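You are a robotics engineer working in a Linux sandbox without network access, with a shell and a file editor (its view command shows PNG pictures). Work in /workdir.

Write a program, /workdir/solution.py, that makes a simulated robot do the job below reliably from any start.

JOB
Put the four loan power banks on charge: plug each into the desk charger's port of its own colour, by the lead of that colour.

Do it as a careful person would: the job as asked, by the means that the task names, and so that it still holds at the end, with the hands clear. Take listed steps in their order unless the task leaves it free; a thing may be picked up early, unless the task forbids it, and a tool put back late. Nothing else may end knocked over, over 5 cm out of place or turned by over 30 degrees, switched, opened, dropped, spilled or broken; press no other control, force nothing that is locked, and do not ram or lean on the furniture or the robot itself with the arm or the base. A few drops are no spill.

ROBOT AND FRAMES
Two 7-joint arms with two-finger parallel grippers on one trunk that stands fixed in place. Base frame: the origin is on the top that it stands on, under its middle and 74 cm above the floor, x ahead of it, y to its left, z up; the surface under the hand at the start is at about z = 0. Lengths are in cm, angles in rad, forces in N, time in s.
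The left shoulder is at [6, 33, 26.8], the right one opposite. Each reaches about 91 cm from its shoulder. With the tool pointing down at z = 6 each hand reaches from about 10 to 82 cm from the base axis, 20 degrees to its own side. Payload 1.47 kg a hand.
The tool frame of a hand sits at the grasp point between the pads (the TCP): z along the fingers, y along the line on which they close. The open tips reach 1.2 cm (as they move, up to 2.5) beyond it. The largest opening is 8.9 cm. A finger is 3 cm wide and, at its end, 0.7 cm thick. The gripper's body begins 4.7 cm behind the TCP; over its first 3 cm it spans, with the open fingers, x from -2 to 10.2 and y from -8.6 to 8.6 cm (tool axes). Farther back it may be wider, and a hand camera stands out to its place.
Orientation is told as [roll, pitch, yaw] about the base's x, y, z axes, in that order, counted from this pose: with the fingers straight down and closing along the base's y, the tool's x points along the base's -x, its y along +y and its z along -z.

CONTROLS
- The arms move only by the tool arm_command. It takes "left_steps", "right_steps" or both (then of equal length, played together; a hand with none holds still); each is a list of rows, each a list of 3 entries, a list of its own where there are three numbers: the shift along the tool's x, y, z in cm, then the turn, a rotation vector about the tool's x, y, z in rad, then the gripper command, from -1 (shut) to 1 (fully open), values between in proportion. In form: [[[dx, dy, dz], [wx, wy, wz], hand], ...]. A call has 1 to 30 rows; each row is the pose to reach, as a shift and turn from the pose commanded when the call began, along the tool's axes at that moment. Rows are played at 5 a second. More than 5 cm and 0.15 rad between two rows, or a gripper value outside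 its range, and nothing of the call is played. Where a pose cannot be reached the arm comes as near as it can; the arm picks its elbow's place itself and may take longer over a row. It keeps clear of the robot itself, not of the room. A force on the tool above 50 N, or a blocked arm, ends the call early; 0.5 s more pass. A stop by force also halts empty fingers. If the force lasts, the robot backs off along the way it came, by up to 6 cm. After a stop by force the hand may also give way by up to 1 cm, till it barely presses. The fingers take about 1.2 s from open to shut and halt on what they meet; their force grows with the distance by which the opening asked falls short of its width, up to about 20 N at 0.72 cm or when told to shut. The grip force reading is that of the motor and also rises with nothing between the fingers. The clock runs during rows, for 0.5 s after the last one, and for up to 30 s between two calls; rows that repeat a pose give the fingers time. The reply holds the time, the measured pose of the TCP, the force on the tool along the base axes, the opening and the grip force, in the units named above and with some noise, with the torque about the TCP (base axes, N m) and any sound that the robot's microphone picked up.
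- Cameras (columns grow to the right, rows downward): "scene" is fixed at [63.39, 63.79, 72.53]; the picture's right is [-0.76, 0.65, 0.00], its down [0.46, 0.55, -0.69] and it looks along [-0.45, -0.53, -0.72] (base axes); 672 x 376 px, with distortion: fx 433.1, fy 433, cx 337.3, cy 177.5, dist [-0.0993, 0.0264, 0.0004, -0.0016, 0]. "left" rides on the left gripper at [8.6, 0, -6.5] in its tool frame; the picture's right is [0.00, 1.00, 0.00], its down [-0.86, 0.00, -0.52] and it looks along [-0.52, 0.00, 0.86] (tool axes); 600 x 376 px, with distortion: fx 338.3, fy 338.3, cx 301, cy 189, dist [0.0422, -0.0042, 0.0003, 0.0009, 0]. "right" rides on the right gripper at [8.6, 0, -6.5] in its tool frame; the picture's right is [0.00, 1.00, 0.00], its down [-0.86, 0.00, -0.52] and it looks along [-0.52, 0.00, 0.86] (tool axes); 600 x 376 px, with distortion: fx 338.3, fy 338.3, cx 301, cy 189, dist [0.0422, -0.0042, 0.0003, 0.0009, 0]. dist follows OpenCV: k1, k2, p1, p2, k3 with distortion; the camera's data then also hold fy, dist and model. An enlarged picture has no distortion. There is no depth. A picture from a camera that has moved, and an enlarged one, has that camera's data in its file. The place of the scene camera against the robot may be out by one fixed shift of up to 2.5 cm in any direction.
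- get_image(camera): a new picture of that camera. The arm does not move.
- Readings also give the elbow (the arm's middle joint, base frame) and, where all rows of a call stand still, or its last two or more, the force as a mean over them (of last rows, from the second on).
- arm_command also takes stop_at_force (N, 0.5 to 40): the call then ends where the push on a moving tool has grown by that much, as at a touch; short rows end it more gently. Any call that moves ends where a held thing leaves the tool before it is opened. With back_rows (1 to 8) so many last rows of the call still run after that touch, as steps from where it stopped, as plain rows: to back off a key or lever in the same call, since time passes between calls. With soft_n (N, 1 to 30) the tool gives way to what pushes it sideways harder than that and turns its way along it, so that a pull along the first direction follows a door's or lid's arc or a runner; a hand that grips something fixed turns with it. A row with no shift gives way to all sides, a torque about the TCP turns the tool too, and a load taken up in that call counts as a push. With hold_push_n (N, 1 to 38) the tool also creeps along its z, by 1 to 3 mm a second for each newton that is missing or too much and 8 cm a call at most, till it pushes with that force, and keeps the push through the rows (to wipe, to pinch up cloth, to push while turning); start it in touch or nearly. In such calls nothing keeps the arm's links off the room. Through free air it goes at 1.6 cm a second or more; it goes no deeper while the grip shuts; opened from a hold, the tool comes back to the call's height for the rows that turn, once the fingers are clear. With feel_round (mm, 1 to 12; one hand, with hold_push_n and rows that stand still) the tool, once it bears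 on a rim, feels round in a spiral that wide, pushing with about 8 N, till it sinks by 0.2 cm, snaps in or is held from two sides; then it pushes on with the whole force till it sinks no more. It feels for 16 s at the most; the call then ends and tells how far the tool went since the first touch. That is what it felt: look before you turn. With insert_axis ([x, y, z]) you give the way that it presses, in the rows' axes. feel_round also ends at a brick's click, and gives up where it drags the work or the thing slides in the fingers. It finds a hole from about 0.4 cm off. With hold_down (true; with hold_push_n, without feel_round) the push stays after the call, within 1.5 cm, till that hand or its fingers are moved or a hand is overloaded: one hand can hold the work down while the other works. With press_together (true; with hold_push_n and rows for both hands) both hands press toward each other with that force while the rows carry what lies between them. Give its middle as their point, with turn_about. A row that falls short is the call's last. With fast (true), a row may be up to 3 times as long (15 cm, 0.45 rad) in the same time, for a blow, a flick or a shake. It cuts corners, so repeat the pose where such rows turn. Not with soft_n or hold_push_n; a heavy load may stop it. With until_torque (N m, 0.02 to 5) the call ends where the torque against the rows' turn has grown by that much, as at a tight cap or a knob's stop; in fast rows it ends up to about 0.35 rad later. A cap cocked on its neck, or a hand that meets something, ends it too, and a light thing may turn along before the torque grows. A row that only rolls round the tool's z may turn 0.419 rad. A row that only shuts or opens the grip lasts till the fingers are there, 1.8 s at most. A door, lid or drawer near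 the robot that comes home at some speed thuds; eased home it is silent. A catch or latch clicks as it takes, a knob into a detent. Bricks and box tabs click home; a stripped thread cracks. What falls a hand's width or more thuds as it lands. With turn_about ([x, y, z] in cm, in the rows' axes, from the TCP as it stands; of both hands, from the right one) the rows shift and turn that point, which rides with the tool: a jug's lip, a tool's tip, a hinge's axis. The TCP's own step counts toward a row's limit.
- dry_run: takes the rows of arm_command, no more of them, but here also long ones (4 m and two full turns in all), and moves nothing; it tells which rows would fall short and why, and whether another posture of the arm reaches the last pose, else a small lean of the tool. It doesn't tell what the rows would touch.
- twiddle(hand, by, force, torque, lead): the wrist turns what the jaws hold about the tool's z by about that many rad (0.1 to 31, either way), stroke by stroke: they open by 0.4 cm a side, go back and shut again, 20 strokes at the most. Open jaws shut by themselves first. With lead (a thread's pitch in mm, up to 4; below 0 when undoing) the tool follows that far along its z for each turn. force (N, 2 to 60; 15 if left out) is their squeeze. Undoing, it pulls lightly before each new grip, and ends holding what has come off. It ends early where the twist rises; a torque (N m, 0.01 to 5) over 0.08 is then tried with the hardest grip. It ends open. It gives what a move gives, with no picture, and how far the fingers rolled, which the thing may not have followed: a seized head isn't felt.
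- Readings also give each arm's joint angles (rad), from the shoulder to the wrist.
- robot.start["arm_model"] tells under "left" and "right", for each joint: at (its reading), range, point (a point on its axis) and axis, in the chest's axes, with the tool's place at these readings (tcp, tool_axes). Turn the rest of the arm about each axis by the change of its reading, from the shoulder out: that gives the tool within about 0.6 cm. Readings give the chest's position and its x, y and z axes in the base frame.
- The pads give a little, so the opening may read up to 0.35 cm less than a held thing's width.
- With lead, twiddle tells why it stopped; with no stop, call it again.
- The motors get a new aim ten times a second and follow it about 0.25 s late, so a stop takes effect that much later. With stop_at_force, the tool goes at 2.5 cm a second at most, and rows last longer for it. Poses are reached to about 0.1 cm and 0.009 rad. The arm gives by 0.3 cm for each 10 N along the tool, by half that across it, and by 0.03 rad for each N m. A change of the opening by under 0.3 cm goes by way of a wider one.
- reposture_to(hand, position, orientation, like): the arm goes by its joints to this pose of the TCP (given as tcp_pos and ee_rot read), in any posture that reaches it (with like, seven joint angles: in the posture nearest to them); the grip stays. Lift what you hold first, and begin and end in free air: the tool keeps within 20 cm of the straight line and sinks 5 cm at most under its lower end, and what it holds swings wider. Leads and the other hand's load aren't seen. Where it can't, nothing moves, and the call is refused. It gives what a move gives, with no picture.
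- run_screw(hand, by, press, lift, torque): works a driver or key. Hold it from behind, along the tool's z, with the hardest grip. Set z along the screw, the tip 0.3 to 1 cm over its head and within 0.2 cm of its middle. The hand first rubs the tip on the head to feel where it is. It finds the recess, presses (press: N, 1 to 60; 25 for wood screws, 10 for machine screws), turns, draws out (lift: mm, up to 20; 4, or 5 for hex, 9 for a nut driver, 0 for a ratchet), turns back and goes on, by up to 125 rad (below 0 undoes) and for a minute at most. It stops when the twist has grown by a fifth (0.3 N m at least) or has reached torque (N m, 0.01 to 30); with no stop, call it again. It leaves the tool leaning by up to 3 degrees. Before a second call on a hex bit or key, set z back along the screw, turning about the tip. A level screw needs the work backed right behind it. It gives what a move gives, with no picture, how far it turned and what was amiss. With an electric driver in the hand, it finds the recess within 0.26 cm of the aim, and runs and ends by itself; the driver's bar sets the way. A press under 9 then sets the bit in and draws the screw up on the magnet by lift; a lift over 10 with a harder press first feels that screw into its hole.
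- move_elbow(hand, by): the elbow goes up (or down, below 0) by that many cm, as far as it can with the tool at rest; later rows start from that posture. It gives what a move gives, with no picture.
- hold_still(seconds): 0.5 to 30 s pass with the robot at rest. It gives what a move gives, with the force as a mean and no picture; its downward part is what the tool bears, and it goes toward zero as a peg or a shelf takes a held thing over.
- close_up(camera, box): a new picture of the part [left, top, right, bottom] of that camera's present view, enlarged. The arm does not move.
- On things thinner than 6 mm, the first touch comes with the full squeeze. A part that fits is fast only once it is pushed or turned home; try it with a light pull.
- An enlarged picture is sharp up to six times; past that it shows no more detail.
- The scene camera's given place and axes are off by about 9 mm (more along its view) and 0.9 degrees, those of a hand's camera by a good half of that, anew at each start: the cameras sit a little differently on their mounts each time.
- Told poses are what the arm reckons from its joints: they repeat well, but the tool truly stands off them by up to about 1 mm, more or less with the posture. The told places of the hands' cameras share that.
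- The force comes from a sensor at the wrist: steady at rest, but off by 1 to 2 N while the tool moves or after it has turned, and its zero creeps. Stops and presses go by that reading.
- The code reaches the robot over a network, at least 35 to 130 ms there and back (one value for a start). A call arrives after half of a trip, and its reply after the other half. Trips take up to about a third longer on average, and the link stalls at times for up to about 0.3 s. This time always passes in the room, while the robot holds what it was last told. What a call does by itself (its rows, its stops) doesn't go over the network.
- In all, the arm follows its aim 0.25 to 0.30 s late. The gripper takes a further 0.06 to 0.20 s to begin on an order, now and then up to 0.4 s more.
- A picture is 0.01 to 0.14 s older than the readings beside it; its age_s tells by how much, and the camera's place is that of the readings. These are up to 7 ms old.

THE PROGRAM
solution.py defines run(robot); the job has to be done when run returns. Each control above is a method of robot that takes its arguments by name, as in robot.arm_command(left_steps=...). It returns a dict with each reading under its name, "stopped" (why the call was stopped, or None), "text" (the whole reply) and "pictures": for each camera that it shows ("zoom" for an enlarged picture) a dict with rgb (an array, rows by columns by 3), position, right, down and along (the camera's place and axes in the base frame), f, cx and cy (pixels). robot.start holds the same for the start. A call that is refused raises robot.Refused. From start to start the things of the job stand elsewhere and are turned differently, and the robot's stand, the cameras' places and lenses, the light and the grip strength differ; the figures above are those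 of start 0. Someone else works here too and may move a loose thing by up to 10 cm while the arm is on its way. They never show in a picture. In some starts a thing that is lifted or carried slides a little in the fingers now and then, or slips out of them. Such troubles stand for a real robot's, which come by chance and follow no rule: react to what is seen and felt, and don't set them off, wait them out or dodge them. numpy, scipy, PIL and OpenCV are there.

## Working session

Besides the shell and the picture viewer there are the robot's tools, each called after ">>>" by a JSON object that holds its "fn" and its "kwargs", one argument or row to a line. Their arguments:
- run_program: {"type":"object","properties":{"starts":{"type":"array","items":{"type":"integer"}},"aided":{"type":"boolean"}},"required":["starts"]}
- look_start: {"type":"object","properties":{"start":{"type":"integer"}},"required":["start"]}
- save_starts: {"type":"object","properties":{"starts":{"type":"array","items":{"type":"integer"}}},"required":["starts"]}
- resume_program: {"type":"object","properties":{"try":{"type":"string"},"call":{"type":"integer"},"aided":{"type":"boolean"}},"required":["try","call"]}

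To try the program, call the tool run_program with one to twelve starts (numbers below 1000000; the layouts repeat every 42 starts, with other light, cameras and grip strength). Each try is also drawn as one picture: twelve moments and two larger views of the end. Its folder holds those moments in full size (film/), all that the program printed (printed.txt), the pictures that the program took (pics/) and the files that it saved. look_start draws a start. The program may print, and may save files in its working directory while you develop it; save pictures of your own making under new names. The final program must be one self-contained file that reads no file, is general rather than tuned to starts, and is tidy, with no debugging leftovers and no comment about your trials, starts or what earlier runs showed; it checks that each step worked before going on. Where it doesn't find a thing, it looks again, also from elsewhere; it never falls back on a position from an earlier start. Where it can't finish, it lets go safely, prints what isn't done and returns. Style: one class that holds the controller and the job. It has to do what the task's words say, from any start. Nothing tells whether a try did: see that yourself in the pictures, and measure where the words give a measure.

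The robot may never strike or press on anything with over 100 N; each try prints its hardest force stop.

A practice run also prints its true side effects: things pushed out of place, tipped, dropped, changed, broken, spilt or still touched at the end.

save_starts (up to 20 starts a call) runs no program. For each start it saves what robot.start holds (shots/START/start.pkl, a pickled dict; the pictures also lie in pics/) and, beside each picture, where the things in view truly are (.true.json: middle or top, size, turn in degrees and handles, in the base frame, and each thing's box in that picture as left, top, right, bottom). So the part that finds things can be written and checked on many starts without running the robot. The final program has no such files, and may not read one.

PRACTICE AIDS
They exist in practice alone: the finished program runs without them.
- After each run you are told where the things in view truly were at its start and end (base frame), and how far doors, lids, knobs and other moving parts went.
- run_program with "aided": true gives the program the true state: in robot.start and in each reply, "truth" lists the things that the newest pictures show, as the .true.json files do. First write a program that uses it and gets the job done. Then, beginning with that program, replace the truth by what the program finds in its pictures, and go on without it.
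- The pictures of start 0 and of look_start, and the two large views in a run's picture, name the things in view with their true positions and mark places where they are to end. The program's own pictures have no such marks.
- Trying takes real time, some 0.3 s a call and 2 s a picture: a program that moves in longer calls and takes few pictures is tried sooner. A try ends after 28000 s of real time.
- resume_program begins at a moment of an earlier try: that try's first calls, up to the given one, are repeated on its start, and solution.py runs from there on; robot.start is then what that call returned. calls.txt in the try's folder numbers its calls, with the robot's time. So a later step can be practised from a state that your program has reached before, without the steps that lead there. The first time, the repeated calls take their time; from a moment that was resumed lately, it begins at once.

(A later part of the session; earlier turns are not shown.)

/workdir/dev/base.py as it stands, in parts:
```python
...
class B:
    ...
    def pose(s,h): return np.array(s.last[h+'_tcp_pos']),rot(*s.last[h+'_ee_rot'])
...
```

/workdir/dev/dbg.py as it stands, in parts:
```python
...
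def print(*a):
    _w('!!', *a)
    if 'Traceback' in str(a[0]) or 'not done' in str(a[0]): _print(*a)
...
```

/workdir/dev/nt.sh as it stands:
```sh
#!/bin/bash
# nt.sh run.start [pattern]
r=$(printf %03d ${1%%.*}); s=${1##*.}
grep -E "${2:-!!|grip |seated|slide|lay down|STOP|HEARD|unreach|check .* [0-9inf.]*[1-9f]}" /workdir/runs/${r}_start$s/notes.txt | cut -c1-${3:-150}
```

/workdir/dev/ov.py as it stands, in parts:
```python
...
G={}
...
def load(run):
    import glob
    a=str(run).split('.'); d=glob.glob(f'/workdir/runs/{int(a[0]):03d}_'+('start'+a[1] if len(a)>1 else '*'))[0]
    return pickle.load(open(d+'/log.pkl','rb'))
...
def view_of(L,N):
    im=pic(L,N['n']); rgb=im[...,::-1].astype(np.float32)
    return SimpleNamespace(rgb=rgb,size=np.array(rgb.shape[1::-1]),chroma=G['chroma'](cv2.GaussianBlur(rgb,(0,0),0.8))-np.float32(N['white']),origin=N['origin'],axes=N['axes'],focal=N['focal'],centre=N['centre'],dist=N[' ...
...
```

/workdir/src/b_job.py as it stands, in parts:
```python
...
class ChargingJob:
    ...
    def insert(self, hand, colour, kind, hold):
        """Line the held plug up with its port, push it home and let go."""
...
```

```bash
cd /workdir && sed -n 420,1000p src/b_job.py
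```

```text
                for spring in (-0.3, 0.3):
                    onward = self.direct_grips(colour, kind, place, pose[5] + spring) if total < best[0] else []
                    total += 0.3 * onward[0][0] if onward else np.inf
                if total < best[0]:
                    best = (total, pose)
        return best

    def grip_options(self, colour, plug, plugging):
        """(hand, yaw, shift, direct) for gripping a plug, the best first; direct if it goes in so."""
        for shift in np.roll(GRIP_SHIFTS, -(self.misses[colour, plug.kind] // 2)):
            opening = grip_width(plug, shift) + GRIP_PLAY
            if not self.fits(grip_pose(plug.pose, plug.kind, plug.pose[5], shift), opening):
                continue
            if plugging and not shift:
                for _, hand, yaw in self.direct_grips(colour, plug.kind, plug.pose, plug.pose[5]):
                    yield hand, yaw, shift, True
            relays = []
            for hand, turns in product(SIDE, (-1, 0, 1)):
                pose = grip_pose(plug.pose, plug.kind, wrapped(plug.pose[5]) + 2 * np.pi * turns, shift)
                if np.isfinite(self.strain(hand, pose)):
                    cost = self.strain(hand, pose) + self.resting_place(hand, colour, plug.kind, pose)[0]
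                    relays.append((cost, hand, pose[5]))
            for cost, hand, yaw in sorted(relays):
                if np.isfinite(cost):
                    yield hand, yaw, shift, False

    def approach(self, colour, plug, plugging):
        """Bring a hand over a plug for the best grip in reach: (hand, shift, direct), or None."""
        for hand, yaw, shift, direct in self.grip_options(colour, plug, plugging):
            way = [grip_pose(plug.pose, plug.kind, yaw, shift)]
            if direct:
                port = self.port(colour, plug.kind)
                way += self.carrying_route(hand, way[0], hand_pose_at(port, plug.kind, usual_hold(plug.kind), 0))
            try:
                self.travel(hand, at_height(way[0], SWING_HEIGHT), self.opening[hand])
            except self.robot.Refused:
                note("unreachable (refused)", hand, yaw)  #DBG
                continue
            self.opening[hand] = 4.0
            if self.reachable(hand, way):
                note("grip", colour, plug.kind, hand, yaw, shift, direct)  #DBG
                return hand, shift, direct
            note("unreachable", hand, yaw)  #DBG
        return None

    def next_lead(self, colours):
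        """The lead whose way to its ports passes over the fewest plugs of the others."""
        def cost(colour):
            span = [self.port(colour, kind)[1] for kind in PLUGS]
            span += [place[1] for key, place in self.last_seen.items() if key[0] == colour]
            covered = [key for key, place in self.last_seen.items()
                       if key[0] != colour and key not in self.seated
                       and min(span) - 4 < place[1] < max(span) + 4]
            return len(covered), np.ptp(span)
        return min(colours, key=cost)

    # ------------------------------------------------------------ handling plugs

    def slide_out(self, plug):
        """Draw a plug away from the rack with the fingertips on its top."""
        x, y, _ = within(self.rack, plug.pose[:3])
        yaw = self.rack[5] + (0 if x < 0.5 else -np.sign(y) * np.pi / 2)
        top = np.r_[plug.pose[:2], 2 * plug.pose[2] + FINGER_REACH, 0, 0, yaw]
        for ahead, aside in product(np.arange(1.2, -2, -0.2), (0, -0.8, 0.8, -1.5, 1.5)):
            pose = np.r_[placed(top, [ahead, aside, 0]), top[3:]]
            if self.fits(pose, 0.4):
                break
        else:
            raise RuntimeError("the fingers cannot get at the plug")
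        hand, pose = min(product(SIDE, pose + np.outer([0, 1, -1], [0, 0, 0, 0, 0, np.pi])),
                         key=lambda way: self.strain(*way) + self.radius(*way) / 100)
        self.travel(hand, at_height(pose, HOVER_HEIGHT), 0.4)
        self.glide(hand, at_height(pose, pose[2] + 0.6), step=0.5, force=5)
        if self.move(hand, at_height(pose, pose[2] - 0.45), step=0.1, force=2):
            raise RuntimeError("the fingertips did not meet the plug")
        # The plug follows for less than half of the stroke.
        end = np.r_[pose[:3] - turn([0, 0, yaw]) @ [max(1.5, 3 + 1.6 * ahead), 0, 0], pose[3:]]
        self.play(hand, list(np.linspace(self.aim[hand], at_height(end, self.aim[hand][2]), 14)), hold_push_n=3)

    def pick(self, hand, colour, plug, shift=0.0):
        """Grip the plug under the hand by its sides; gives the hold that is to be expected."""
        width, yaw = grip_width(plug, shift), self.aim[hand][5]
        pose = grip_pose(plug.pose, plug.kind, yaw + wrapped(plug.pose[5] - yaw), shift)
        self.opening[hand] = width + GRIP_PLAY
        self.glide(hand, at_height(pose, HOVER_HEIGHT - 1), at_height(pose, pose[2] + 1.6), step=2.5)
        self.move(hand, pose, step=0.25, force=4)
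        self.held = hand, colour, plug.kind
        opening = self.set_grip(hand, 0)
        note("picked", hand, self.measured(hand) - pose, opening)  #DBG
        if abs(opening - width) > 0.2:
            self.misses[colour, plug.kind] += 1
            self.let_go(hand)
            raise RuntimeError(f"the fingers shut to {opening:.2f} cm instead of {width:.1f}")
        self.misses[colour, plug.kind] = 0
        return np.r_[within(self.measured(hand), plug.pose[:3]) * [1, 0, 1], plug.pose[4]]

    def let_go(self, hand):
        """Open a little and draw the fingers out along themselves."""
        self.set_grip(hand, self.reading[f"{hand}_opening"] + 0.8)
        self.held = None
        pose = self.aim[hand]
        clear = np.r_[placed(pose, [-0.2, 0, 2.5]), pose[3:]]
        self.glide(hand, clear, at_height(clear, SWING_HEIGHT), step=2)

    def lifted(self, pose):
        """Waypoints that raise a held plug and take it away from the rack."""
        up = at_height(pose, max(CARRY_HEIGHT, pose[2]))
        return up, up - np.r_[turn(self.rack[3:])[:, 0], 0, 0, 0] * max(0, within(self.rack, up[:3])[0] + 6)

    def lay_down(self, hand, colour, kind, roll=0.0):
        """Lay the held plug down in a free place; with a roll, one on its edge tips over flat."""
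        cost, pose = self.resting_place(hand, colour, kind, self.aim[hand])
        up, back = self.lifted(self.aim[hand])
        above = at_height(pose, CARRY_HEIGHT) if np.isfinite(cost) else back
        low = np.r_[above[:2], 0.9 + 1.3 * abs(np.sin(roll)), roll, 0, above[5]]
        low[:3] = placed(low, [0, 0, FINGER_REACH])
        note("lay down", cost, pose, roll)  #DBG
        self.glide(hand, up, *self.route(hand, back, above), at_height(low, low[2] + 0.6), step=2)
        self.move(hand, at_height(low, low[2] - 0.85), step=0.2, force=3)
        self.last_seen[colour, kind] = above[:3]
        self.let_go(hand)

    def carrying_route(self, hand, start, goal):
        """Waypoints that take a held plug low over the desk, round the hanging cords, to a pose."""
        up, back = self.lifted(start)
        (x, first, _), (_, last, _) = within(self.rack, [back[:3], goal[:3]])
        via = []
        if abs(last - first) > 22:
            via = placed(self.rack, [(min(x, -16), 0.7 * first + 0.3 * last, 0), (-14, last, 0)])[:, :2]
        return [up, *self.route(hand, back, at_height(goal, CARRY_HEIGHT), via), goal]

    def measure_hold(self, hand, colour, kind, expected, felt):
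        """See how the plug sits in the fingers: its place (hand frame) and pitch."""
        if abs(self.reading[f"{hand}_opening"] - 2 * PLUGS[kind].half[1]) > 0.25:
            raise RuntimeError("the plug has slipped from the grip")
        pose = self.measured(hand)
        view = self.zoom(hand, plug_corners(held_pose(pose, expected), kind, 0.6))
        hold = fit_hold(view, pose, colour, kind, expected, felt)
        note("hold", colour, kind, hold, None if hold is None else hold - expected, view=view, plug=(held_pose(pose, expected if hold is None else hold), kind), data=(pose, expected, felt))  #DBG
        if hold is None:
            raise RuntimeError("the plug cannot be made out in the fingers")
        overhang = hold[0] + PLUGS[kind].half[0] - FINGER_HALF_WIDTH
        if abs(hold[3]) > 0.35 or hold[2] < -FINGER_REACH - 0.2 or not 0.1 + 1.8 * max(0, -hold[3]) < overhang < 1.6:
            raise RuntimeError("the plug sits badly in the fingers")
        return hold

    def depth_in(self, hand, port, kind, hold):
        shape = PLUGS[kind]
        tip = placed(held_pose(self.measured(hand), hold), [shape.half[0] + shape.shell, 0, 0])
        return within(port, tip)[0]

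    def insert(self, hand, colour, kind, hold):
        """Line the held plug up with its port, push it home and let go."""
        port, felt = self.port(colour, kind, hand), False
        self.glide(hand, *self.carrying_route(hand, self.aim[hand], hand_pose_at(port, kind, hold, -STANDOFF)),
                   step=2.5)
        for probe in PROBES:
            hold = self.measure_hold(hand, colour, kind, hold, felt)
            self.glide(hand, hand_pose_at(port, kind, hold, -0.95), step=1)
            view = self.zoom(hand, placed(port, CORNERS * [0, 1.2, 0.8]))
            seen = find_port(view, port, kind, 0.3)
            note("port", colour, kind, None if seen is None else seen - port, view=view, port=(port if seen is None else seen, kind))  #DBG
            port = port if seen is None else seen
            ready = hand_pose_at(port, kind, hold, -0.35, *probe)
            self.glide(hand, ready, step=1)
            if self.press_home(hand, port, kind, hold):
                note("seated", colour, kind, hand, probe, within(seated_pose(port, kind), held_pose(self.measured(hand), hold)[:3]))  #DBG
                self.let_go(hand)
                return
            # Where the tip met the face tells how far the plug really juts out.
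            depth = self.depth_in(hand, port, kind, hold)
            felt = abs(depth) < 0.7
            self.glide(hand, ready, step=0.4)
            self.glide(hand, hand_pose_at(port, kind, hold, -STANDOFF), step=1)
            if felt:
                hold = hold - np.r_[turn([0, hold[3], 0]) @ [depth, 0, 0], 0]
        raise RuntimeError("the plug does not go into its port")

    def press_home(self, hand, port, kind, hold):
        """Push the held plug toward its port; True if it snapped in."""
        inward = np.r_[turn(port[3:])[:, 0], 0, 0, 0]
        self.heard = self.heard.replace("snap", "")
        for force in (18, 26):
            left = max(0, PLUGS[kind].shell - self.depth_in(hand, port, kind, hold))
            self.move(hand, self.aim[hand] + (left + ARM_GIVE * force) * inward, step=0.15, force=force)
            note("press", force, self.depth_in(hand, port, kind, hold), self.heard, self.reading[f"{hand}_force"])  #DBG
            if "snap" in self.heard or self.depth_in(hand, port, kind, hold) < 0.25:
                break
        return "snap" in self.heard

    def reseat(self, colour, kind, gap):
        """Grip a plug that has worked loose in its port and push it home again."""
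        hand = self.nearer_hand(self.port(colour, kind))
        port, hold = self.port(colour, kind, hand), usual_hold(kind)
        plug = SimpleNamespace(kind=kind, pose=seated_pose(port, kind, gap))
        self.travel(hand, at_height(grip_pose(plug.pose, kind, port[5]), HOVER_HEIGHT), 3.0)
        self.pick(hand, colour, plug)
        if self.press_home(hand, port, kind, hold):
            self.let_go(hand)
        else:
            self.glide(hand, hand_pose_at(port, kind, hold, -STANDOFF), step=0.3)
            self.insert(hand, colour, kind, hold)

    def recover(self):
        """After a failed step, lay down what the fingers may still hold."""
        if self.held and self.reading[f"{self.held[0]}_opening"] > 0.15:
            try:
                self.lay_down(*self.held)
            except RuntimeError as reason:
                print(f"laying the plug down: {reason}")
        if self.held:
            self.let_go(self.held[0])

    def attempt(self, colour):
        """One go at a lead: a plug into its port, or to where the next go has it easier."""
        for kind in PLUGS:
            if (colour, kind) in self.loose:
                self.reseat(colour, kind, self.loose.pop((colour, kind)))
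                self.seated.add((colour, kind))
                return
        # The plug that would be dragged the farther goes in first. If that would still
        # drag its mate up to the rack, the mate is laid out in the open beforehand.
        plug, *mates = sorted(self.search(colour).values(),
                              key=lambda plug: -self.drag_length(colour, plug.kind, plug.pose[:3]))
        staging = bool(mates) and self.dragged_to_rack(colour, mates[0].kind, mates[0].pose[:3])
        plug = mates[0] if staging else plug
        grip = self.approach(colour, plug, not staging and not on_edge(plug))
        if not grip:
            if self.rack_distance(plug.pose[:3]) > 5:
                raise RuntimeError("neither hand reaches the plug")
            note("slide out")  #DBG
            self.slide_out(plug)
            return
        hand, shift, direct = grip
        plug = self.inspect(hand, colour, plug)
        hold = self.pick(hand, colour, plug, shift)
        if direct:
            self.insert(hand, colour, plug.kind, hold)
            self.seated.add((colour, plug.kind))
        elif on_edge(plug):
            self.tipping_way *= -1
            self.lay_down(hand, colour, plug.kind, 0.75 * self.tipping_way)
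        else:
            self.lay_down(hand, colour, plug.kind)

    def connect(self, colour):
        """Plug in both ends of a lead."""
        for _ in range(ATTEMPTS):
            if all((colour, kind) in self.seated for kind in PLUGS):
                return
            try:
                if "pop" in self.heard:
                    self.check_ports()
                self.attempt(colour)
            except (RuntimeError, self.robot.Refused) as reason:
                print(f"{colour} lead: {reason}")
                self.recover()

    # ------------------------------------------------------------ the job

    def missing(self):
        return [key for key in product(HUES, PLUGS) if key not in self.seated]

    def check_ports(self):
        """Look whether each plug that was pushed in still sits flush in its port."""
        self.heard = ""
        for hand in SIDE:
            self.travel(hand, np.r_[placed(self.rack, [0, 13 * SIDE[hand], 29]), 0, 0.4, self.rack[5]], 0.4)
            for key in [key for key in self.seated if self.ports[key] * SIDE[hand] > 0]:
                port = self.port(*key, hand)
                view = self.zoom(hand, plug_corners(seated_pose(port, key[1]), key[1], 0.8))
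                gap = bare_shell(view, port, *key)
                note("check", *key, gap, view=view, plug=(seated_pose(port, key[1]), key[1]))  #DBG
                if gap > 0.17:
                    print(f"{key[1]} {key[0]} plug: it has come loose")
                    self.seated.remove(key)
                    if np.isfinite(gap):
                        self.loose[key] = gap

    def work(self):
        self.survey()
        for _ in range(ROUNDS):
            colours = {colour for colour, _ in self.missing()}
            while colours:
                colour = self.next_lead(sorted(colours))
                colours.remove(colour)
                self.connect(colour)
            self.check_ports()
            if not self.missing():
                return

    def run(self):
        for step in (self.work, partial(self.park, "left"), partial(self.park, "right")):
            try:
                step()
            except (RuntimeError, self.robot.Refused) as reason:
                print(f"stopped: {reason}")
        for colour, kind in self.missing():
            print(f"not done: the {kind} {colour} plug is not in its port")
        if not self.missing():
            print("all four power banks are on charge")


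def run(robot):
    ChargingJob(robot).run()
```

```bash
cd /workdir && dev/nt.sh 16.3 'blue|lay down|picked' 170 | tail -80; ls runs/016_start3/pics | tail -70 | tr '\n' ' '
```

```text
[143 161s] picked right [ 0.014 -0.013  0.04   0.     0.002 -0.003] 0.27
[160 180s] picked right [0.038 0.025 0.04  0.004 0.004 0.004] 0.27
[177 200s] picked right [-0.011 -0.008 -0.03  -0.002  0.002 -0.001] 0.27
[194 220s] picked right [-0.005  0.035 -0.01  -0.004  0.005  0.003] 0.27
[211 240s] picked right [-0.033  0.013  0.02  -0.002  0.    -0.001] 0.27
[228 260s] picked right [ 0.002  0.046  0.01   0.005  0.005 -0.004] 0.27
[245 280s] picked right [-0.014  0.023  0.     0.004  0.003  0.002] 0.27
[262 299s] picked right [ 0.003  0.006  0.01   0.     0.    -0.001] 0.27
[269 309s] spot blue [49.24  43.123  0.5  ] wide [49.313 43.181  0.45   0.     0.     0.336] 0.016
[270 309s] spot blue [51.28  37.483  0.5  ] small [51.363 37.517  0.4    0.     0.     0.324] 0.041
[272 312s] grip blue small left 0.324 0.0 False
[277 316s] inspect blue small [51.458 37.571  0.344  0.274  0.042  0.351] 0.017
[277 316s] inspect blue small [51.458 37.571  0.344  0.274  0.042  0.351] 0.017
[280 322s] picked left [ 0.05   0.042 -0.01   0.     0.002  0.002] 1.29
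[280 322s] lay down 2.28 [32.202 24.986  2.62   0.     0.     0.351] 0.0
[288 337s] spot blue [48.88  42.967  0.5  ] wide [48.916 42.982  0.45   0.     0.     0.478] 0.021
[289 337s] spot blue [34.12  24.247  0.5  ] small [34.256 24.347  0.4    0.     0.    -0.378] 0.026
[291 339s] grip blue wide left 0.478 0.0 True
[296 343s] inspect blue wide [49.01  42.974  0.469  0.141 -0.006  0.479] 0.016
[296 343s] inspect blue wide [49.01  42.974  0.469  0.141 -0.006  0.479] 0.016
[299 349s] picked left [ 0.016 -0.049  0.011  0.002 -0.004  0.005] 1.6
[302 358s] hold blue wide [ 0.742  0.01  -2.222  0.031] [-0.008  0.01  -0.008  0.037]
[304 359s] port blue wide [-0.    0.01  0.01  0.    0.    0.  ]
[306 365s] seated blue wide left (0, 0.07) [ 0.084 -0.059 -0.06 ]
[312 372s] spot blue [31.72  18.257  0.5  ] small [31.773 18.327  0.4    0.     0.     1.547] 0.011
[314 375s] grip blue small left 1.547 0.0 True
[319 379s] inspect blue small [31.716 18.474  0.645  0.212  0.253  1.561] 0.026
[319 379s] inspect blue small [31.716 18.474  0.645  0.212  0.253  1.561] 0.026
[322 384s] picked left [-0.057  0.016  0.005  0.     0.     0.005] 1.5
[324 390s] hold blue small [ 1.107  0.015 -1.931 -0.196] [ 0.272  0.015  0.274 -0.449]
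[326 392s] port blue small [-0.    0.01 -0.02  0.    0.    0.  ]
[332 404s] hold blue small [ 0.435 -0.05  -1.684  0.173] [ 0.    -0.065  0.38   0.369]
[332 404s] !! blue lead: the plug sits badly in the fingers
[332 404s] lay down 0.995 [ 34.65  -20.479   2.62    0.      0.      0.003] 0.0
[341 420s] spot blue [ 34.96  -19.778   0.5  ] small [ 35.003 -19.817   0.65    1.571   0.      0.083] 0.048
[343 422s] grip blue small right 0.083 0.0 False
[348 425s] inspect blue small [ 35.048 -19.688   0.457   1.799   0.084   0.12 ] 0.011
[348 425s] inspect blue small [ 35.048 -19.688   0.457   1.799   0.084   0.12 ] 0.011
[351 431s] picked right [ 0.016  0.02  -0.047 -0.002 -0.002  0.002] 0.82
[351 431s] lay down 0.8 [ 32.156 -25.891   2.62    0.      0.      0.12 ] -0.75
[359 443s] spot blue [ 33.64  -25.506   0.5  ] small [ 33.697 -25.439   0.65    1.571   0.      0.134] 0.012
[361 446s] grip blue small right 0.134 0.0 False
[366 449s] inspect blue small [ 33.719 -25.395   0.596   1.572   0.182   0.111] 0.009
[366 449s] inspect blue small [ 33.719 -25.395   0.596   1.572   0.182   0.111] 0.009
[369 455s] picked right [ 0.055 -0.03   0.004  0.    -0.001 -0.005] 0.82
[369 455s] lay down 1.498 [ 24.655 -13.584   2.62    0.      0.      0.111] 0.75
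[377 469s] spot blue [ 25.48  -13.705   0.5  ] small [ 25.612 -13.677   0.65    1.571   0.      0.055] 0.051
[380 474s] grip blue small left 0.055 0.0 False
[385 477s] inspect blue small [ 25.515 -13.503   0.807   1.762   0.051   0.101] 0.024
[385 477s] inspect blue small [ 25.515 -13.503   0.807   1.762   0.051   0.101] 0.024
[388 483s] picked left [0.031 0.019 0.053 0.    0.    0.004] 0.82
[388 483s] lay down 0.736 [ 24.654 -19.675   2.62    0.      0.      0.101] -0.75
[396 498s] spot blue [ 25.84  -19.654   0.5  ] small [ 25.912 -19.532   0.65    1.571   0.      0.053] 0.014
[398 500s] grip blue small right 0.053 0.0 False
[403 504s] inspect blue small [ 25.982 -19.489   0.488   1.532   0.107   0.051] 0.011
[403 504s] inspect blue small [ 25.982 -19.489   0.488   1.532   0.107   0.051] 0.011
[406 510s] picked right [ 0.017  0.043  0.012  0.002 -0.001  0.001] 0.82
[406 510s] lay down 0.755 [ 29.651 -22.576   2.62    0.      0.      0.051] 0.75
[414 523s] spot blue [ 30.4   -22.085   0.5  ] small [ 30.69  -22.005   0.65    1.571   0.      0.087] 0.016
[416 525s] grip blue small right 0.087 0.0 False
[421 528s] inspect blue small [ 30.659 -21.963   0.559   1.595   0.097   0.086] 0.027
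[421 528s] inspect blue small [ 30.659 -21.963   0.559   1.595   0.097   0.086] 0.027
[424 534s] picked right [-0.062  0.007 -0.019 -0.002  0.     0.003] 0.82
[424 534s] lay down 0.809 [ 34.653 -25.11    2.62    0.      0.      0.086] -0.75
[432 547s] spot blue [ 36.04  -22.986   0.5  ] small [ 35.842 -22.965   0.65    1.571   0.      0.339] 0.017
[434 554s] grip blue small right -5.945 0.0 False
[439 557s] inspect blue small [ 35.817 -22.867   0.474   1.611   0.1     0.335] 0.011
[439 557s] inspect blue small [ 35.817 -22.867   0.474   1.611   0.1     0.335] 0.011
[442 564s] picked right [-0.034 -0.043 -0.034  0.    -0.002  0.004] 0.82
[442 564s] lay down 1.151 [ 29.697 -29.427   2.62    0.      0.     -5.948] 0.75
[450 581s] spot blue [ 31.48  -27.176   0.5  ] small [ 31.396 -27.073   0.65    1.571   0.      0.171] 0.02
[452 584s] grip blue small right 0.171 0.0 False
[457 587s] inspect blue small [ 31.378 -27.068   0.582   1.557   0.136   0.153] 0.014
[457 587s] inspect blue small [ 31.378 -27.068   0.582   1.557   0.136   0.153] 0.014
[460 592s] picked right [ 0.012  0.027 -0.002  0.     0.     0.002] 0.82
[460 592s] lay down 1.205 [ 34.66  -24.327   2.62    0.      0.      0.153] -0.75
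[479 616s] picked right [-0.015 -0.027 -0.02   0.002 -0.002  0.003] 1.29
[501 645s] picked right [ 0.006 -0.017 -0.01  -0.002 -0.002  0.001] 1.6
[518 676s] check blue wide 0.0
[521 680s] !! not done: the small blue plug is not in its port
429_zoom.json 429_zoom.png 440_right.json 440_right.png 441_zoom.json 441_zoom.png 446_zoom.json 446_zoom.png 448_zoom.json 448_zoom.png 459_right.json 459_right.png 460_zoom.json 460_zoom.png 465_zoom.json 465_zoom.png 467_zoom.json 467_zoom.png 478_right.json 478_right.png 479_zoom.json 479_zoom.png 484_zoom.json 484_zoom.png 486_zoom.json 486_zoom.png 497_right.json 497_right.png 498_zoom.json 498_zoom.png 503_zoom.json 503_zoom.png 505_zoom.json 505_zoom.png 516_right.json 516_right.png 517_zoom.json 517_zoom.png 518_zoom.json 518_zoom.png 523_zoom.json 523_zoom.png 525_zoom.json 525_zoom.png 530_zoom.json 530_zoom.png 532_zoom.json 532_zoom.png 540_right.json 540_right.png 541_zoom.json 541_zoom.png 546_zoom.json 546_zoom.png 548_zoom.json 548_zoom.png 553_zoom.json 553_zoom.png 555_zoom.json 555_zoom.png 564_zoom.json 564_zoom.png 565_zoom.json 565_zoom.png 569_zoom.json 569_zoom.png 570_zoom.json 570_zoom.png 571_zoom.json 571_zoom.png 
```

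```bash
cd /workdir && cat dev/build.sh dev/pv.py dev/ed.py; ls dev; ls shots | head -50 | tr '\n' ' '
```

```text
#!/bin/bash
cd /workdir
if [ "$1" = final ]; then cat src/a_vision.py src/b_job.py | grep -v '#DBG' > solution.py
else cat src/a_vision.py src/b_job.py dev/dbg.py $1 > solution.py; fi
python3 -c "import ast;ast.parse(open('solution.py').read())"
"""pv.py run cols scale n n n ... | all (get_image pictures)"""
import sys; sys.path.insert(0,'/workdir/dev')
from ov import *
L=load(sys.argv[1]); a=sys.argv[4:]
full=[i+1 for i,c in enumerate(L['calls']) if c[0]=='get_image']
anyp=[i+1 for i,c in enumerate(L['calls']) if c[2]['pictures']]
ns=[]
for x in a:
    if ':' in x: ns+=eval(f'full[{x}]')
    elif '-' in x: lo,hi=map(int,x.split('-')); ns+=[n for n in anyp if lo<=n<=hi]
    else: ns.append(int(x))
def im(n):
    Ns=[N for N in L['notes'] if N['n']==n]
    return overlay(L,Ns[-1]) if Ns else pic(L,n)
mont([im(n) for n in ns],int(sys.argv[2]),'/workdir/v/t.png',float(sys.argv[3]),ns); print(ns)
class F:
    def __init__(s,p): s.p='/workdir/src/'+p; s.s=open(s.p).read()
    def sub(s,a,b,new):
        i=s.s.index(a); j=s.s.index(b,i) if b else len(s.s); s.s=s.s[:i]+new+s.s[j:]; s.save()
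    def rep(s,a,b,n=1):
        assert s.s.count(a)==n,(a,s.s.count(a)); s.s=s.s.replace(a,b); s.save()
    def save(s): open(s.p,'w').write(s.s)
A=F('a_vision.py'); B=F('b_job.py')
base.py
build.sh
cl.py
dbg.py
ed.py
fit1.py
fit2.py
fit3.py
geo.py
lm.py
mont.py
nt.sh
ov.py
p0.npy
pv.py
summ.py
t.py
th.py
top.py
vis.py
x1.py
0 1 10 11 12 13 14 15 16 17 18 19 2 20 21 22 23 24 25 26 27 28 29 3 30 31 32 33 34 35 36 37 38 39 4 40 41 5 6 7 8 9 
```

```bash
cd /workdir && python3 dev/pv.py 16.3 3 0.7 311 312 317 319 324 332 340 358 376 395 413 431
```

```text
[311, 312, 317, 319, 324, 332, 340, 358, 376, 395, 413, 431]
```

View /workdir/v/t.png

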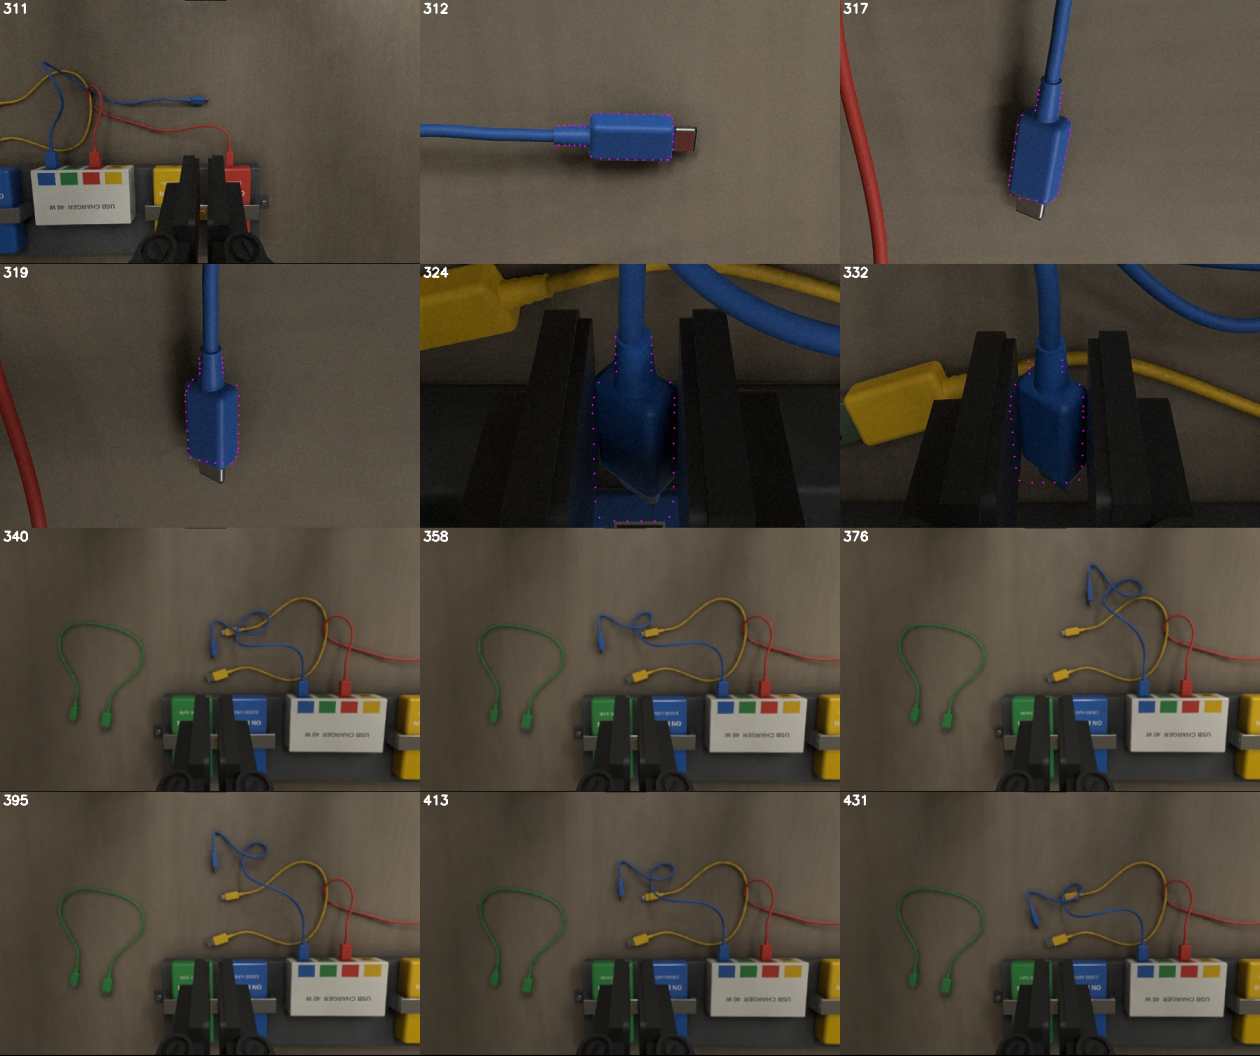

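```bash
cd /workdir && cat dev/ov.py dev/dbg.py; python3 dev/pv.py 16.31 3 0.8 0:6
```

```text
"""overlay viewer: ov.py run pattern [out] [cols] [scale] [first:last]"""
import sys,pickle,cv2,numpy as np,re
sys.path.insert(0,'/workdir/dev'); from mont import mont
from types import SimpleNamespace
G={}
exec(open('/workdir/src/a_vision.py').read()+open('/workdir/src/b_job.py').read(),G); G['note']=lambda *a,**k:None
np.set_printoptions(precision=3,suppress=True,linewidth=200)
def load(run):
    import glob
    a=str(run).split('.'); d=glob.glob(f'/workdir/runs/{int(a[0]):03d}_'+('start'+a[1] if len(a)>1 else '*'))[0]
    return pickle.load(open(d+'/log.pkl','rb'))
def pic(L,n):
    p=list(L['calls'][n-1][2]['pictures'].values())[0]
    return cv2.imdecode(p['rgb'],1)
def view_of(L,N):
    im=pic(L,N['n']); rgb=im[...,::-1].astype(np.float32)
    return SimpleNamespace(rgb=rgb,size=np.array(rgb.shape[1::-1]),chroma=G['chroma'](cv2.GaussianBlur(rgb,(0,0),0.8))-np.float32(N['white']),origin=N['origin'],axes=N['axes'],focal=N['focal'],centre=N['centre'],dist=N['dist'],n=N['n'],white=N['white']),im
def draw_plug(im,v,pose,kind,col=(255,0,255)):
    for p in G['project'](v,G['placed'](pose,G['plug_outline'](v,pose,kind))): cv2.circle(im,tuple(np.round(p).astype(int).tolist()),1,col,-1)
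def overlay(L,N):
    v,im=view_of(L,N)
    if 'plug' in N: draw_plug(im,v,*N['plug'])
    for p in N.get('plugs',[]): draw_plug(im,v,*p)
    if 'points' in N:
        for p in G['project'](v,N['points']): cv2.circle(im,tuple(np.round(p).astype(int).tolist()),1,(255,255,0),-1)
    if 'port' in N:
        pose,kind=N['port']; m=G['PLUGS'][kind].mouth
        q=G['project'](v,G['placed'](pose,[(0,a*m[0],b*m[1]) for a,b in((1,1),(1,-1),(-1,-1),(-1,1))]))
        cv2.polylines(im,[np.round(q).astype(np.int32)],True,(255,0,255),1)
    return im
if __name__=='__main__':
    L=load(sys.argv[1]); pat=sys.argv[2]; a=sys.argv+[None]*5
    Ns=[N for N in L['notes'] if re.search(pat,f"{N['n']} "+' '.join(x for x in N['args'] if isinstance(x,str)))]
    if a[6]: Ns=eval(f'Ns[{a[6]}]')
    mont([overlay(L,N) for N in Ns],int(a[4] or 3),a[3] or '/workdir/v/ov.png',float(a[5] or 0.8),[f"{N['n']} "+' '.join(x for x in N['args'] if isinstance(x,str)) for N in Ns])
    print(len(Ns))

# ---- development wrapper
import pickle as _pk, time as _tm, traceback as _tb
np.set_printoptions(precision=3, suppress=True, linewidth=200)
_L = dict(n=0, t=0, notes=[], calls=[], f=None)
_print = print
def print(*a):
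    _w('!!', *a)
    if 'Traceback' in str(a[0]) or 'not done' in str(a[0]): _print(*a)
def _w(*a):
    if _L['f'] is None: _L['f'] = open('notes.txt', 'w')
    _print(f"[{_L['n']} {_L['t']:.0f}s]", *[round(float(x), 3) if isinstance(x, (float, np.floating)) else x for x in a], file=_L['f'], flush=True)
def note(*a, view=None, **k):
    _w(*a)
    if view is not None:
        _L['notes'].append(dict(n=getattr(view, 'n', None), args=a, origin=view.origin, axes=view.axes, focal=view.focal, centre=view.centre, dist=view.dist, white=view.white, **k))
_mv = make_view
def make_view(picture, mount, white):
    v = _mv(picture, mount, white); v.n = picture.get('n', 0); v.white = white
    return v
class _Rob:
    def __init__(s, r): s._r = r; s.start = r.start; s.Refused = r.Refused
    def __getattr__(s, name):
        def call(**k):
            t = _tm.time(); r = getattr(s._r, name)(**k); _L['n'] += 1; _L['t'] = r.get('time_s', _L['t'])
            pics = {}
            for c, p in r.get('pictures', {}).items():
                p['n'] = _L['n']; pics[c] = dict(p, rgb=cv2.imencode('.jpg', p['rgb'][..., ::-1], [1, 97, cv2.IMWRITE_JPEG_SAMPLING_FACTOR, cv2.IMWRITE_JPEG_SAMPLING_FACTOR_444])[1])
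            _L['calls'].append((name, k, dict(r, pictures=pics), _tm.time() - t))
            if r.get('heard') and r['heard'] != 'snap': _w('HEARD', r['heard'])
            if r.get('stopped') and 'as much as was asked' not in r['stopped']: _w('STOP', r['stopped'])
            return r
        return call
def run(robot):
    t = _tm.time(); c = _tm.process_time()
    try:
        job = ChargingJob(_Rob(robot))
        if 'tweak' in globals(): tweak(job)
        job.run()
        _print('seated', len(job.seated), 'real %.0f cpu %.0f' % (_tm.time() - t, _tm.process_time() - c))
    except Exception:
        print(_tb.format_exc())
    finally:
        _pk.dump(dict(notes=_L['notes'], calls=_L['calls']), open('log.pkl', 'wb'))
[3, 6, 9, 12, 15, 18]
```

View /workdir/v/t.png

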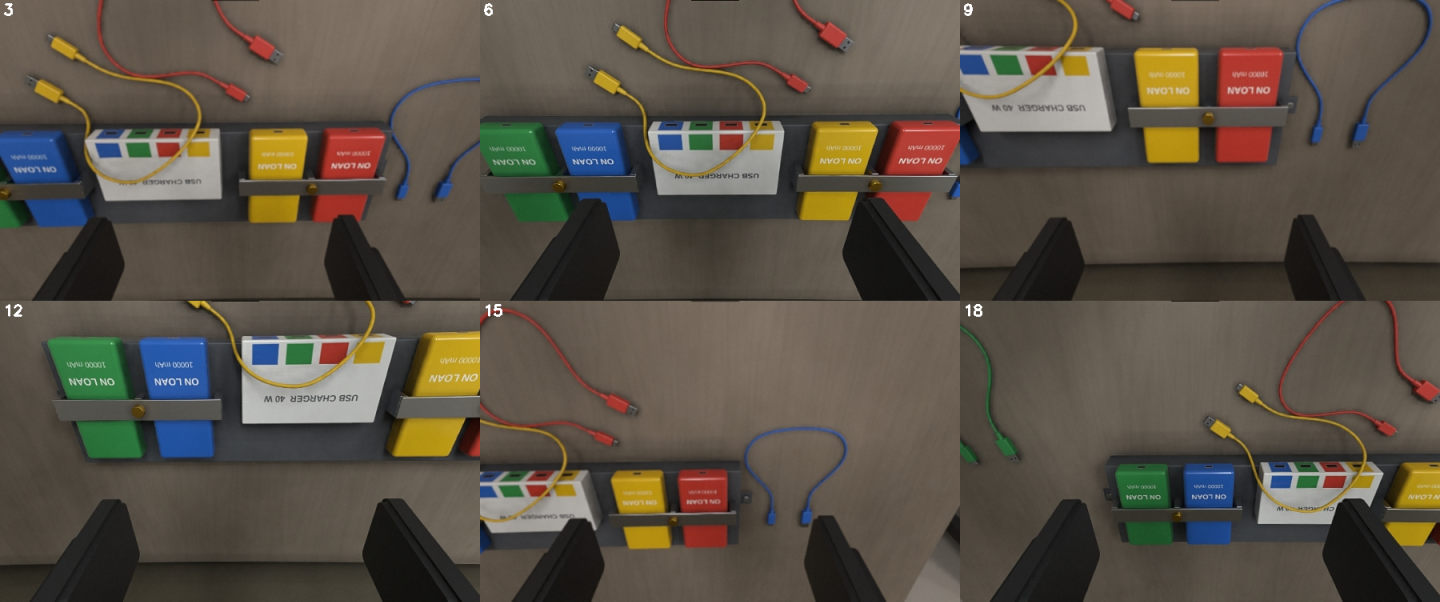

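```bash
cd /workdir && cat > dev/t.py <<'E'
import sys; sys.path.insert(0,'/workdir/dev')
from ov import *
import time
for run in sys.argv[1:]:
  L=load(run)
  Ns=[N for N in L['notes'] if N['args'][0]=='inspect']
  i=0
  while i<len(Ns):
    grp=[Ns[i]]
    if i+1<len(Ns) and Ns[i+1]['plug'][0] is Ns[i]['plug'][0]: grp.append(Ns[i+1])
    i+=len(grp)
    colour=grp[0]['args'][1]; pose,kind=grp[0]['plug']
    sights=[]
    for N in grp:
        v,_=view_of(L,N); sights.append((v,G['distance_field'](G['colour_mask'](v,colour))))
    out=[]
    for roll in (-0.8,0,0.8,1.57):
        p=pose.copy(); p[3]=roll
        x,m=G['fit_outline'](sights,kind,np.array,p,np.array([1,1,0.5,0.15,0.15,1]))
        out.append((round(m,3),round(x[3],2),round(x[2],2),round(x[4],2)))
    print(run,grp[0]['n'],colour,kind,pose[2:5],round(grp[0]['args'][4],3),' | '.join('%.3f r%.2f z%.2f p%.2f'%o for o in sorted(out)))
E
python3 dev/t.py 16.3 16.1 2>&1 | cut -c1-190 | awk 'NR<4||NR>9'
```

```text
16.3 59 red wide [ 0.401 -0.052 -0.051] 0.012 0.011 r-0.05 z0.40 p-0.05 | 0.019 r-0.19 z0.41 p-0.08 | 0.025 r0.66 z0.39 p-0.06 | 0.037 r0.78 z0.50 p-0.10
16.3 81 red small [ 0.394 -0.01  -0.011] 0.013 0.013 r-0.02 z0.39 p-0.01 | 0.020 r-0.19 z0.46 p-0.07 | 0.024 r0.87 z0.44 p-0.05 | 0.067 r1.64 z0.45 p-0.02
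16.3 104 yellow wide [ 0.234  0.002 -0.006] 0.009 0.009 r0.01 z0.23 p-0.01 | 0.013 r-0.11 z0.28 p-0.03 | 0.031 r0.69 z0.28 p-0.04 | 0.032 r0.75 z0.33 p-0.04
16.3 223 yellow wide [ 0.254  0.006 -0.008] 0.008 0.009 r0.01 z0.25 p-0.01 | 0.013 r-0.12 z0.30 p-0.03 | 0.029 r0.40 z0.28 p-0.05 | 0.029 r0.73 z0.35 p-0.06
16.3 240 yellow wide [ 0.268  0.012 -0.002] 0.008 0.008 r0.01 z0.26 p-0.00 | 0.013 r-0.11 z0.32 p-0.03 | 0.032 r0.71 z0.32 p-0.04 | 0.033 r0.75 z0.35 p-0.02
16.3 257 yellow wide [ 0.22   0.003 -0.009] 0.008 0.008 r0.00 z0.22 p-0.02 | 0.013 r-0.12 z0.26 p-0.04 | 0.031 r0.57 z0.21 p-0.03 | 0.031 r0.75 z0.31 p-0.06
16.3 275 blue small [0.344 0.274 0.042] 0.017 0.017 r0.27 z0.34 p0.06 | 0.033 r0.94 z0.42 p-0.01 | 0.035 r-0.79 z0.48 p-0.06 | 0.069 r1.62 z0.44 p0.04
16.3 294 blue wide [ 0.469  0.141 -0.006] 0.016 0.020 r0.00 z0.45 p0.03 | 0.032 r0.79 z0.60 p-0.08 | 0.037 r-0.63 z0.59 p-0.14 | 0.038 r0.77 z0.49 p0.00
16.3 317 blue small [0.645 0.212 0.253] 0.026 0.022 r0.80 z0.70 p0.19 | 0.026 r0.21 z0.63 p0.26 | 0.043 r-0.55 z0.64 p0.28 | 0.073 r1.63 z0.65 p0.29
16.3 346 blue small [0.457 1.799 0.084] 0.011 0.011 r1.79 z0.45 p0.08 | 0.012 r-1.34 z0.50 p0.08 | 0.022 r-1.25 z0.54 p0.00 | 0.052 r1.38 z0.22 p0.15
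16.3 364 blue small [0.596 1.572 0.182] 0.009 0.010 r-1.55 z0.64 p0.17 | 0.010 r1.57 z0.59 p0.19 | 0.056 r1.09 z0.36 p0.23 | 0.061 r0.14 z1.26 p-0.07
16.3 383 blue small [0.807 1.762 0.051] 0.024 0.024 r-1.38 z0.87 p0.06 | 0.025 r1.69 z0.76 p0.07 | 0.035 r-1.25 z0.92 p0.03 | 0.042 r1.44 z0.64 p0.16
16.3 401 blue small [0.488 1.532 0.107] 0.011 0.012 r1.55 z0.49 p0.17 | 0.013 r-1.59 z0.55 p0.14 | 0.049 r1.14 z0.27 p0.22 | 0.059 r0.16 z1.17 p-0.07
16.3 419 blue small [0.559 1.595 0.097] 0.027 0.023 r1.60 z0.54 p0.10 | 0.024 r1.59 z0.59 p0.12 | 0.045 r-1.32 z0.58 p0.09 | 0.061 r-0.27 z0.63 p0.04
16.3 437 blue small [0.474 1.611 0.1  ] 0.011 0.012 r1.61 z0.48 p0.12 | 0.014 r1.59 z0.52 p0.13 | 0.049 r-1.13 z0.23 p0.21 | 0.060 r-0.15 z1.13 p-0.07
16.3 455 blue small [0.582 1.557 0.136] 0.014 0.014 r-1.58 z0.64 p0.13 | 0.015 r1.56 z0.57 p0.14 | 0.050 r1.15 z0.37 p0.20 | 0.059 r0.17 z1.25 p-0.06
16.3 474 green small [ 0.126 -0.14   0.021] 0.012 0.015 r-0.00 z0.15 p0.00 | 0.023 r2.22 z0.25 p-0.04 | 0.027 r-0.91 z0.22 p-0.03 | 0.029 r0.56 z0.24 p-0.07
16.3 496 green wide [ 0.151  0.023 -0.026] 0.01 0.010 r0.03 z0.13 p-0.02 | 0.014 r-0.13 z0.20 p-0.06 | 0.028 r0.75 z0.22 p-0.08 | 0.032 r0.72 z0.17 p-0.05
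16.1 56 red wide [ 0.343 -0.071 -0.038] 0.014 0.014 r-0.07 z0.33 p-0.04 | 0.021 r-0.20 z0.36 p-0.09 | 0.030 r0.64 z0.34 p-0.08 | 0.036 r0.75 z0.39 p-0.06
16.1 78 red small [ 0.362  0.011 -0.001] 0.011 0.010 r0.02 z0.36 p-0.01 | 0.019 r-0.23 z0.39 p-0.04 | 0.023 r0.80 z0.36 p-0.02 | 0.030 r0.91 z0.45 p-0.05
16.1 111 yellow wide [ 0.357 -0.008 -0.006] 0.011 0.010 r-0.02 z0.37 p-0.00 | 0.013 r-0.12 z0.39 p-0.03 | 0.031 r0.74 z0.38 p-0.04 | 0.031 r0.76 z0.43 p-0.05
16.1 133 yellow small [ 0.288  0.028 -0.007] 0.021 0.020 r0.03 z0.27 p-0.01 | 0.031 r0.69 z0.44 p-0.11 | 0.032 r2.17 z0.36 p-0.02 | 0.033 r-0.91 z0.32 p-0.01
16.1 156 green small [ 0.279 -0.063  0.035] 0.017 0.017 r-0.06 z0.28 p0.04 | 0.027 r0.94 z0.36 p-0.01 | 0.030 r0.94 z0.35 p-0.00 | 0.032 r-0.53 z0.31 p-0.02
16.1 175 green wide [ 0.297  0.01  -0.003] 0.008 0.008 r0.02 z0.29 p0.00 | 0.011 r-0.12 z0.34 p-0.03 | 0.030 r0.76 z0.37 p-0.04 | 0.031 r0.72 z0.32 p-0.02
16.1 194 green wide [ 0.342 -0.027  0.008] 0.008 0.008 r-0.03 z0.33 p0.01 | 0.010 r0.09 z0.39 p-0.02 | 0.028 r2.37 z0.42 p-0.04 | 0.031 r-0.75 z0.37 p-0.02
16.1 216 green small [ 0.419 -0.096  0.023] 0.022 0.023 r0.04 z0.34 p0.04 | 0.034 r0.73 z0.47 p-0.05 | 0.037 r-0.95 z0.40 p0.01 | 0.041 r2.02 z0.37 p0.03
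16.1 240 blue wide [0.429 0.031 0.008] 0.022 0.020 r0.03 z0.44 p0.01 | 0.035 r0.79 z0.53 p-0.03 | 0.038 r-0.60 z0.53 p-0.05 | 0.042 r0.79 z0.46 p-0.01
16.1 265 blue small [ 0.428  0.06  -0.065] 0.019 0.012 r-0.08 z0.15 p0.02 | 0.035 r-0.80 z0.27 p-0.06 | 0.038 r0.96 z0.20 p-0.01 | 0.074 r1.54 z0.69 p-0.09
```

```bash
cd /workdir && dev/nt.sh 16.8 'press|seated|check' 150; dev/nt.sh 16.1 'press|seated|!!|slide|HEARD|STOP' 150; cat dev/summ.py; ls runs/016_start8
```

```text
[69 66s] press 18 1.255 snap [-1.0, 0.6, -2.8]
[69 66s] seated red wide right (0, 0.07) [ 0.055  0.027 -0.004]
[91 96s] press 18 0.899 snap [-1.3, 0.1, -0.3]
[91 96s] seated red small left (0, 0.07) [ 0.199 -0.03  -0.014]
[115 127s] press 18 1.053 snap [3.2, 1.7, -2.3]
[115 127s] seated yellow wide right (0, 0.07) [-0.147  0.057 -0.024]
[137 156s] press 18 0.761 snap [-1.8, -0.3, -0.4]
[137 156s] seated yellow small right (0, 0.07) [ 0.062 -0.023 -0.009]
[217 281s] press 18 1.218 snap [0.4, 1.0, -2.7]
[217 281s] seated green wide right (0, 0.07) [ 0.018  0.004 -0.054]
[239 307s] press 18 0.866 snap [0.9, 0.3, -4.1]
[239 307s] seated green small right (0, 0.07) [ 0.166 -0.014 -0.066]
[283 378s] press 18 1.336 snap [-1.6, 0.1, 0.2]
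[283 378s] seated blue wide left (0, 0.07) [ 0.137 -0.041 -0.075]
[306 411s] press 18 0.818 snap [-0.1, 0.6, -2.8]
[306 411s] seated blue small right (0, 0.07) [ 0.118  0.016 -0.042]
[311 418s] check yellow small 0.0
[312 418s] check red small 0.0
[313 418s] check yellow wide 0.0
[314 418s] check red wide 0.0
[318 424s] check green small 0.0
[319 424s] check blue small 0.0
[320 424s] check green wide 0.0
[321 424s] check blue wide 0.0
[67 75s] press 18 1.362 snap [-1.5, 0.1, 0.2]
[67 75s] seated red wide left (0, 0.07) [ 0.163 -0.096 -0.025]
[89 104s] press 18 0.818 snap [0.0, -0.6, -2.9]
[89 104s] seated red small left (0, 0.07) [ 0.118 -0.008 -0.042]
[96 110s] slide out
[122 153s] press 18 1.229 snap [-1.3, -0.1, 0.0]
[122 153s] seated yellow wide right (0, 0.07) [ 0.029 -0.005 -0.009]
[144 183s] press 18 0.805 snap [-1.3, 0.0, -0.3]
[144 183s] seated yellow small right (0, 0.07) [ 0.106 -0.012 -0.009]
[205 281s] press 18 1.27 snap [0.8, 1.2, -3.7]
[205 281s] seated green wide right (0, 0.07) [ 0.07  -0.014 -0.014]
[227 307s] press 18 0.623 snap [-1.1, -0.1, 0.2]
[227 307s] seated green small right (0, 0.07) [-0.077 -0.024  0.073]
[252 342s] press 18 0.973  [2.4, -1.6, -3.1]
[253 345s] press 26 1.28 snap [-0.5, -0.6, -3.1]
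[253 345s] seated blue wide left (0, 0.07) [ 0.08  -0.029 -0.061]
[276 377s] press 18 0.695 snap [-1.0, -0.7, 0.0]
[276 377s] seated blue small right (0, 0.07) [-0.005  0.     0.042]
[292 396s] !! all four power banks are on charge
import pickle,json,numpy as np,glob,os
for s in range(42):
    if not os.path.exists(f'shots/{s}'): continue
    st=pickle.load(open(f'shots/{s}/start.pkl','rb'))
    th={}
    for c in ['scene','left','right']:
        for t in json.load(open(f'shots/{s}/pics/000_{c}.true.json'))['things']: th[t['name']]=t
    print(s,st['left_tcp_pos'],st['right_tcp_pos'],st['pictures']['scene']['position'],st['chest position'],st['arm_model']['left']['point'][0], st['left_joint angles'],st['right_joint angles'])
    for col in ['red','green','blue','yellow']:
        o=[]
        for k in ['wide','small']:
            t=th.get(f'{k} {col} plug')
            o.append((t['centre'],t['yaw'],t['tilt']) if t else None)
        print('    ',col,o)
    print('    other',[n for n in th if 'plug' not in n and 'lead' not in n])
calls.txt
film
film.png
log.pkl
notes.txt
pics
printed.txt
solution.py
```

```bash
cd /workdir && grep -l pop runs/*/printed.txt runs/*/notes.txt runs/*/calls.txt 2>/dev/null; grep -n -B6 -A2 pop $(grep -l pop runs/*/printed.txt | head -1) | cut -c1-260 | head -50; grep -h 'HEARD\|STOP' runs/*/notes.txt | sed 's/^\[[^]]*\]//' | cut -c1-100 | sort | uniq -c | sort -rn | head -20
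```

```text
runs/009_start0/printed.txt
runs/012_start0/printed.txt
24-go [40.83 -5.12  6.6 ] err [0.19 0.01 0.  ] [0.007, 0.12, -0.002] F [2.4, -0.7, -1.1] 1.61  63.3  
25-go [40.73 -5.12  6.6 ] err [ 0.28  0.01 -0.01] [0.005, 0.119, -0.002] F [6.0, -2.1, -4.3] 1.61  64.5  
26-go [40.63 -5.12  6.6 ] err [ 0.37  0.01 -0.01] [0.005, 0.115, 0.0] F [8.2, -2.9, -5.6] 1.61  65.7  
27-go [40.53 -5.12  6.6 ] err [ 0.46  0.03 -0.01] [0.004, 0.115, -0.001] F [9.8, -4.1, -6.5] 1.61  66.9  
28-go [40.43 -5.12  6.6 ] err [ 0.55  0.02 -0.01] [0.004, 0.114, 0.0] F [10.6, -3.3, -6.5] 1.61  68.1  
29-go [40.33 -5.12  6.6 ] err [ 0.58  0.05 -0.01] [0.004, 0.114, -0.001] F [11.1, -4.1, -7.0] 1.61  69.3  
30:go [39.33 -5.12  6.6 ] err [-0.04  0.01  0.07] [0.007, 0.125, -0.002] F [0.1, 0.0, -0.2] 1.61  71.6 pop 
31-406.0 is not a number from 0 to 376
```

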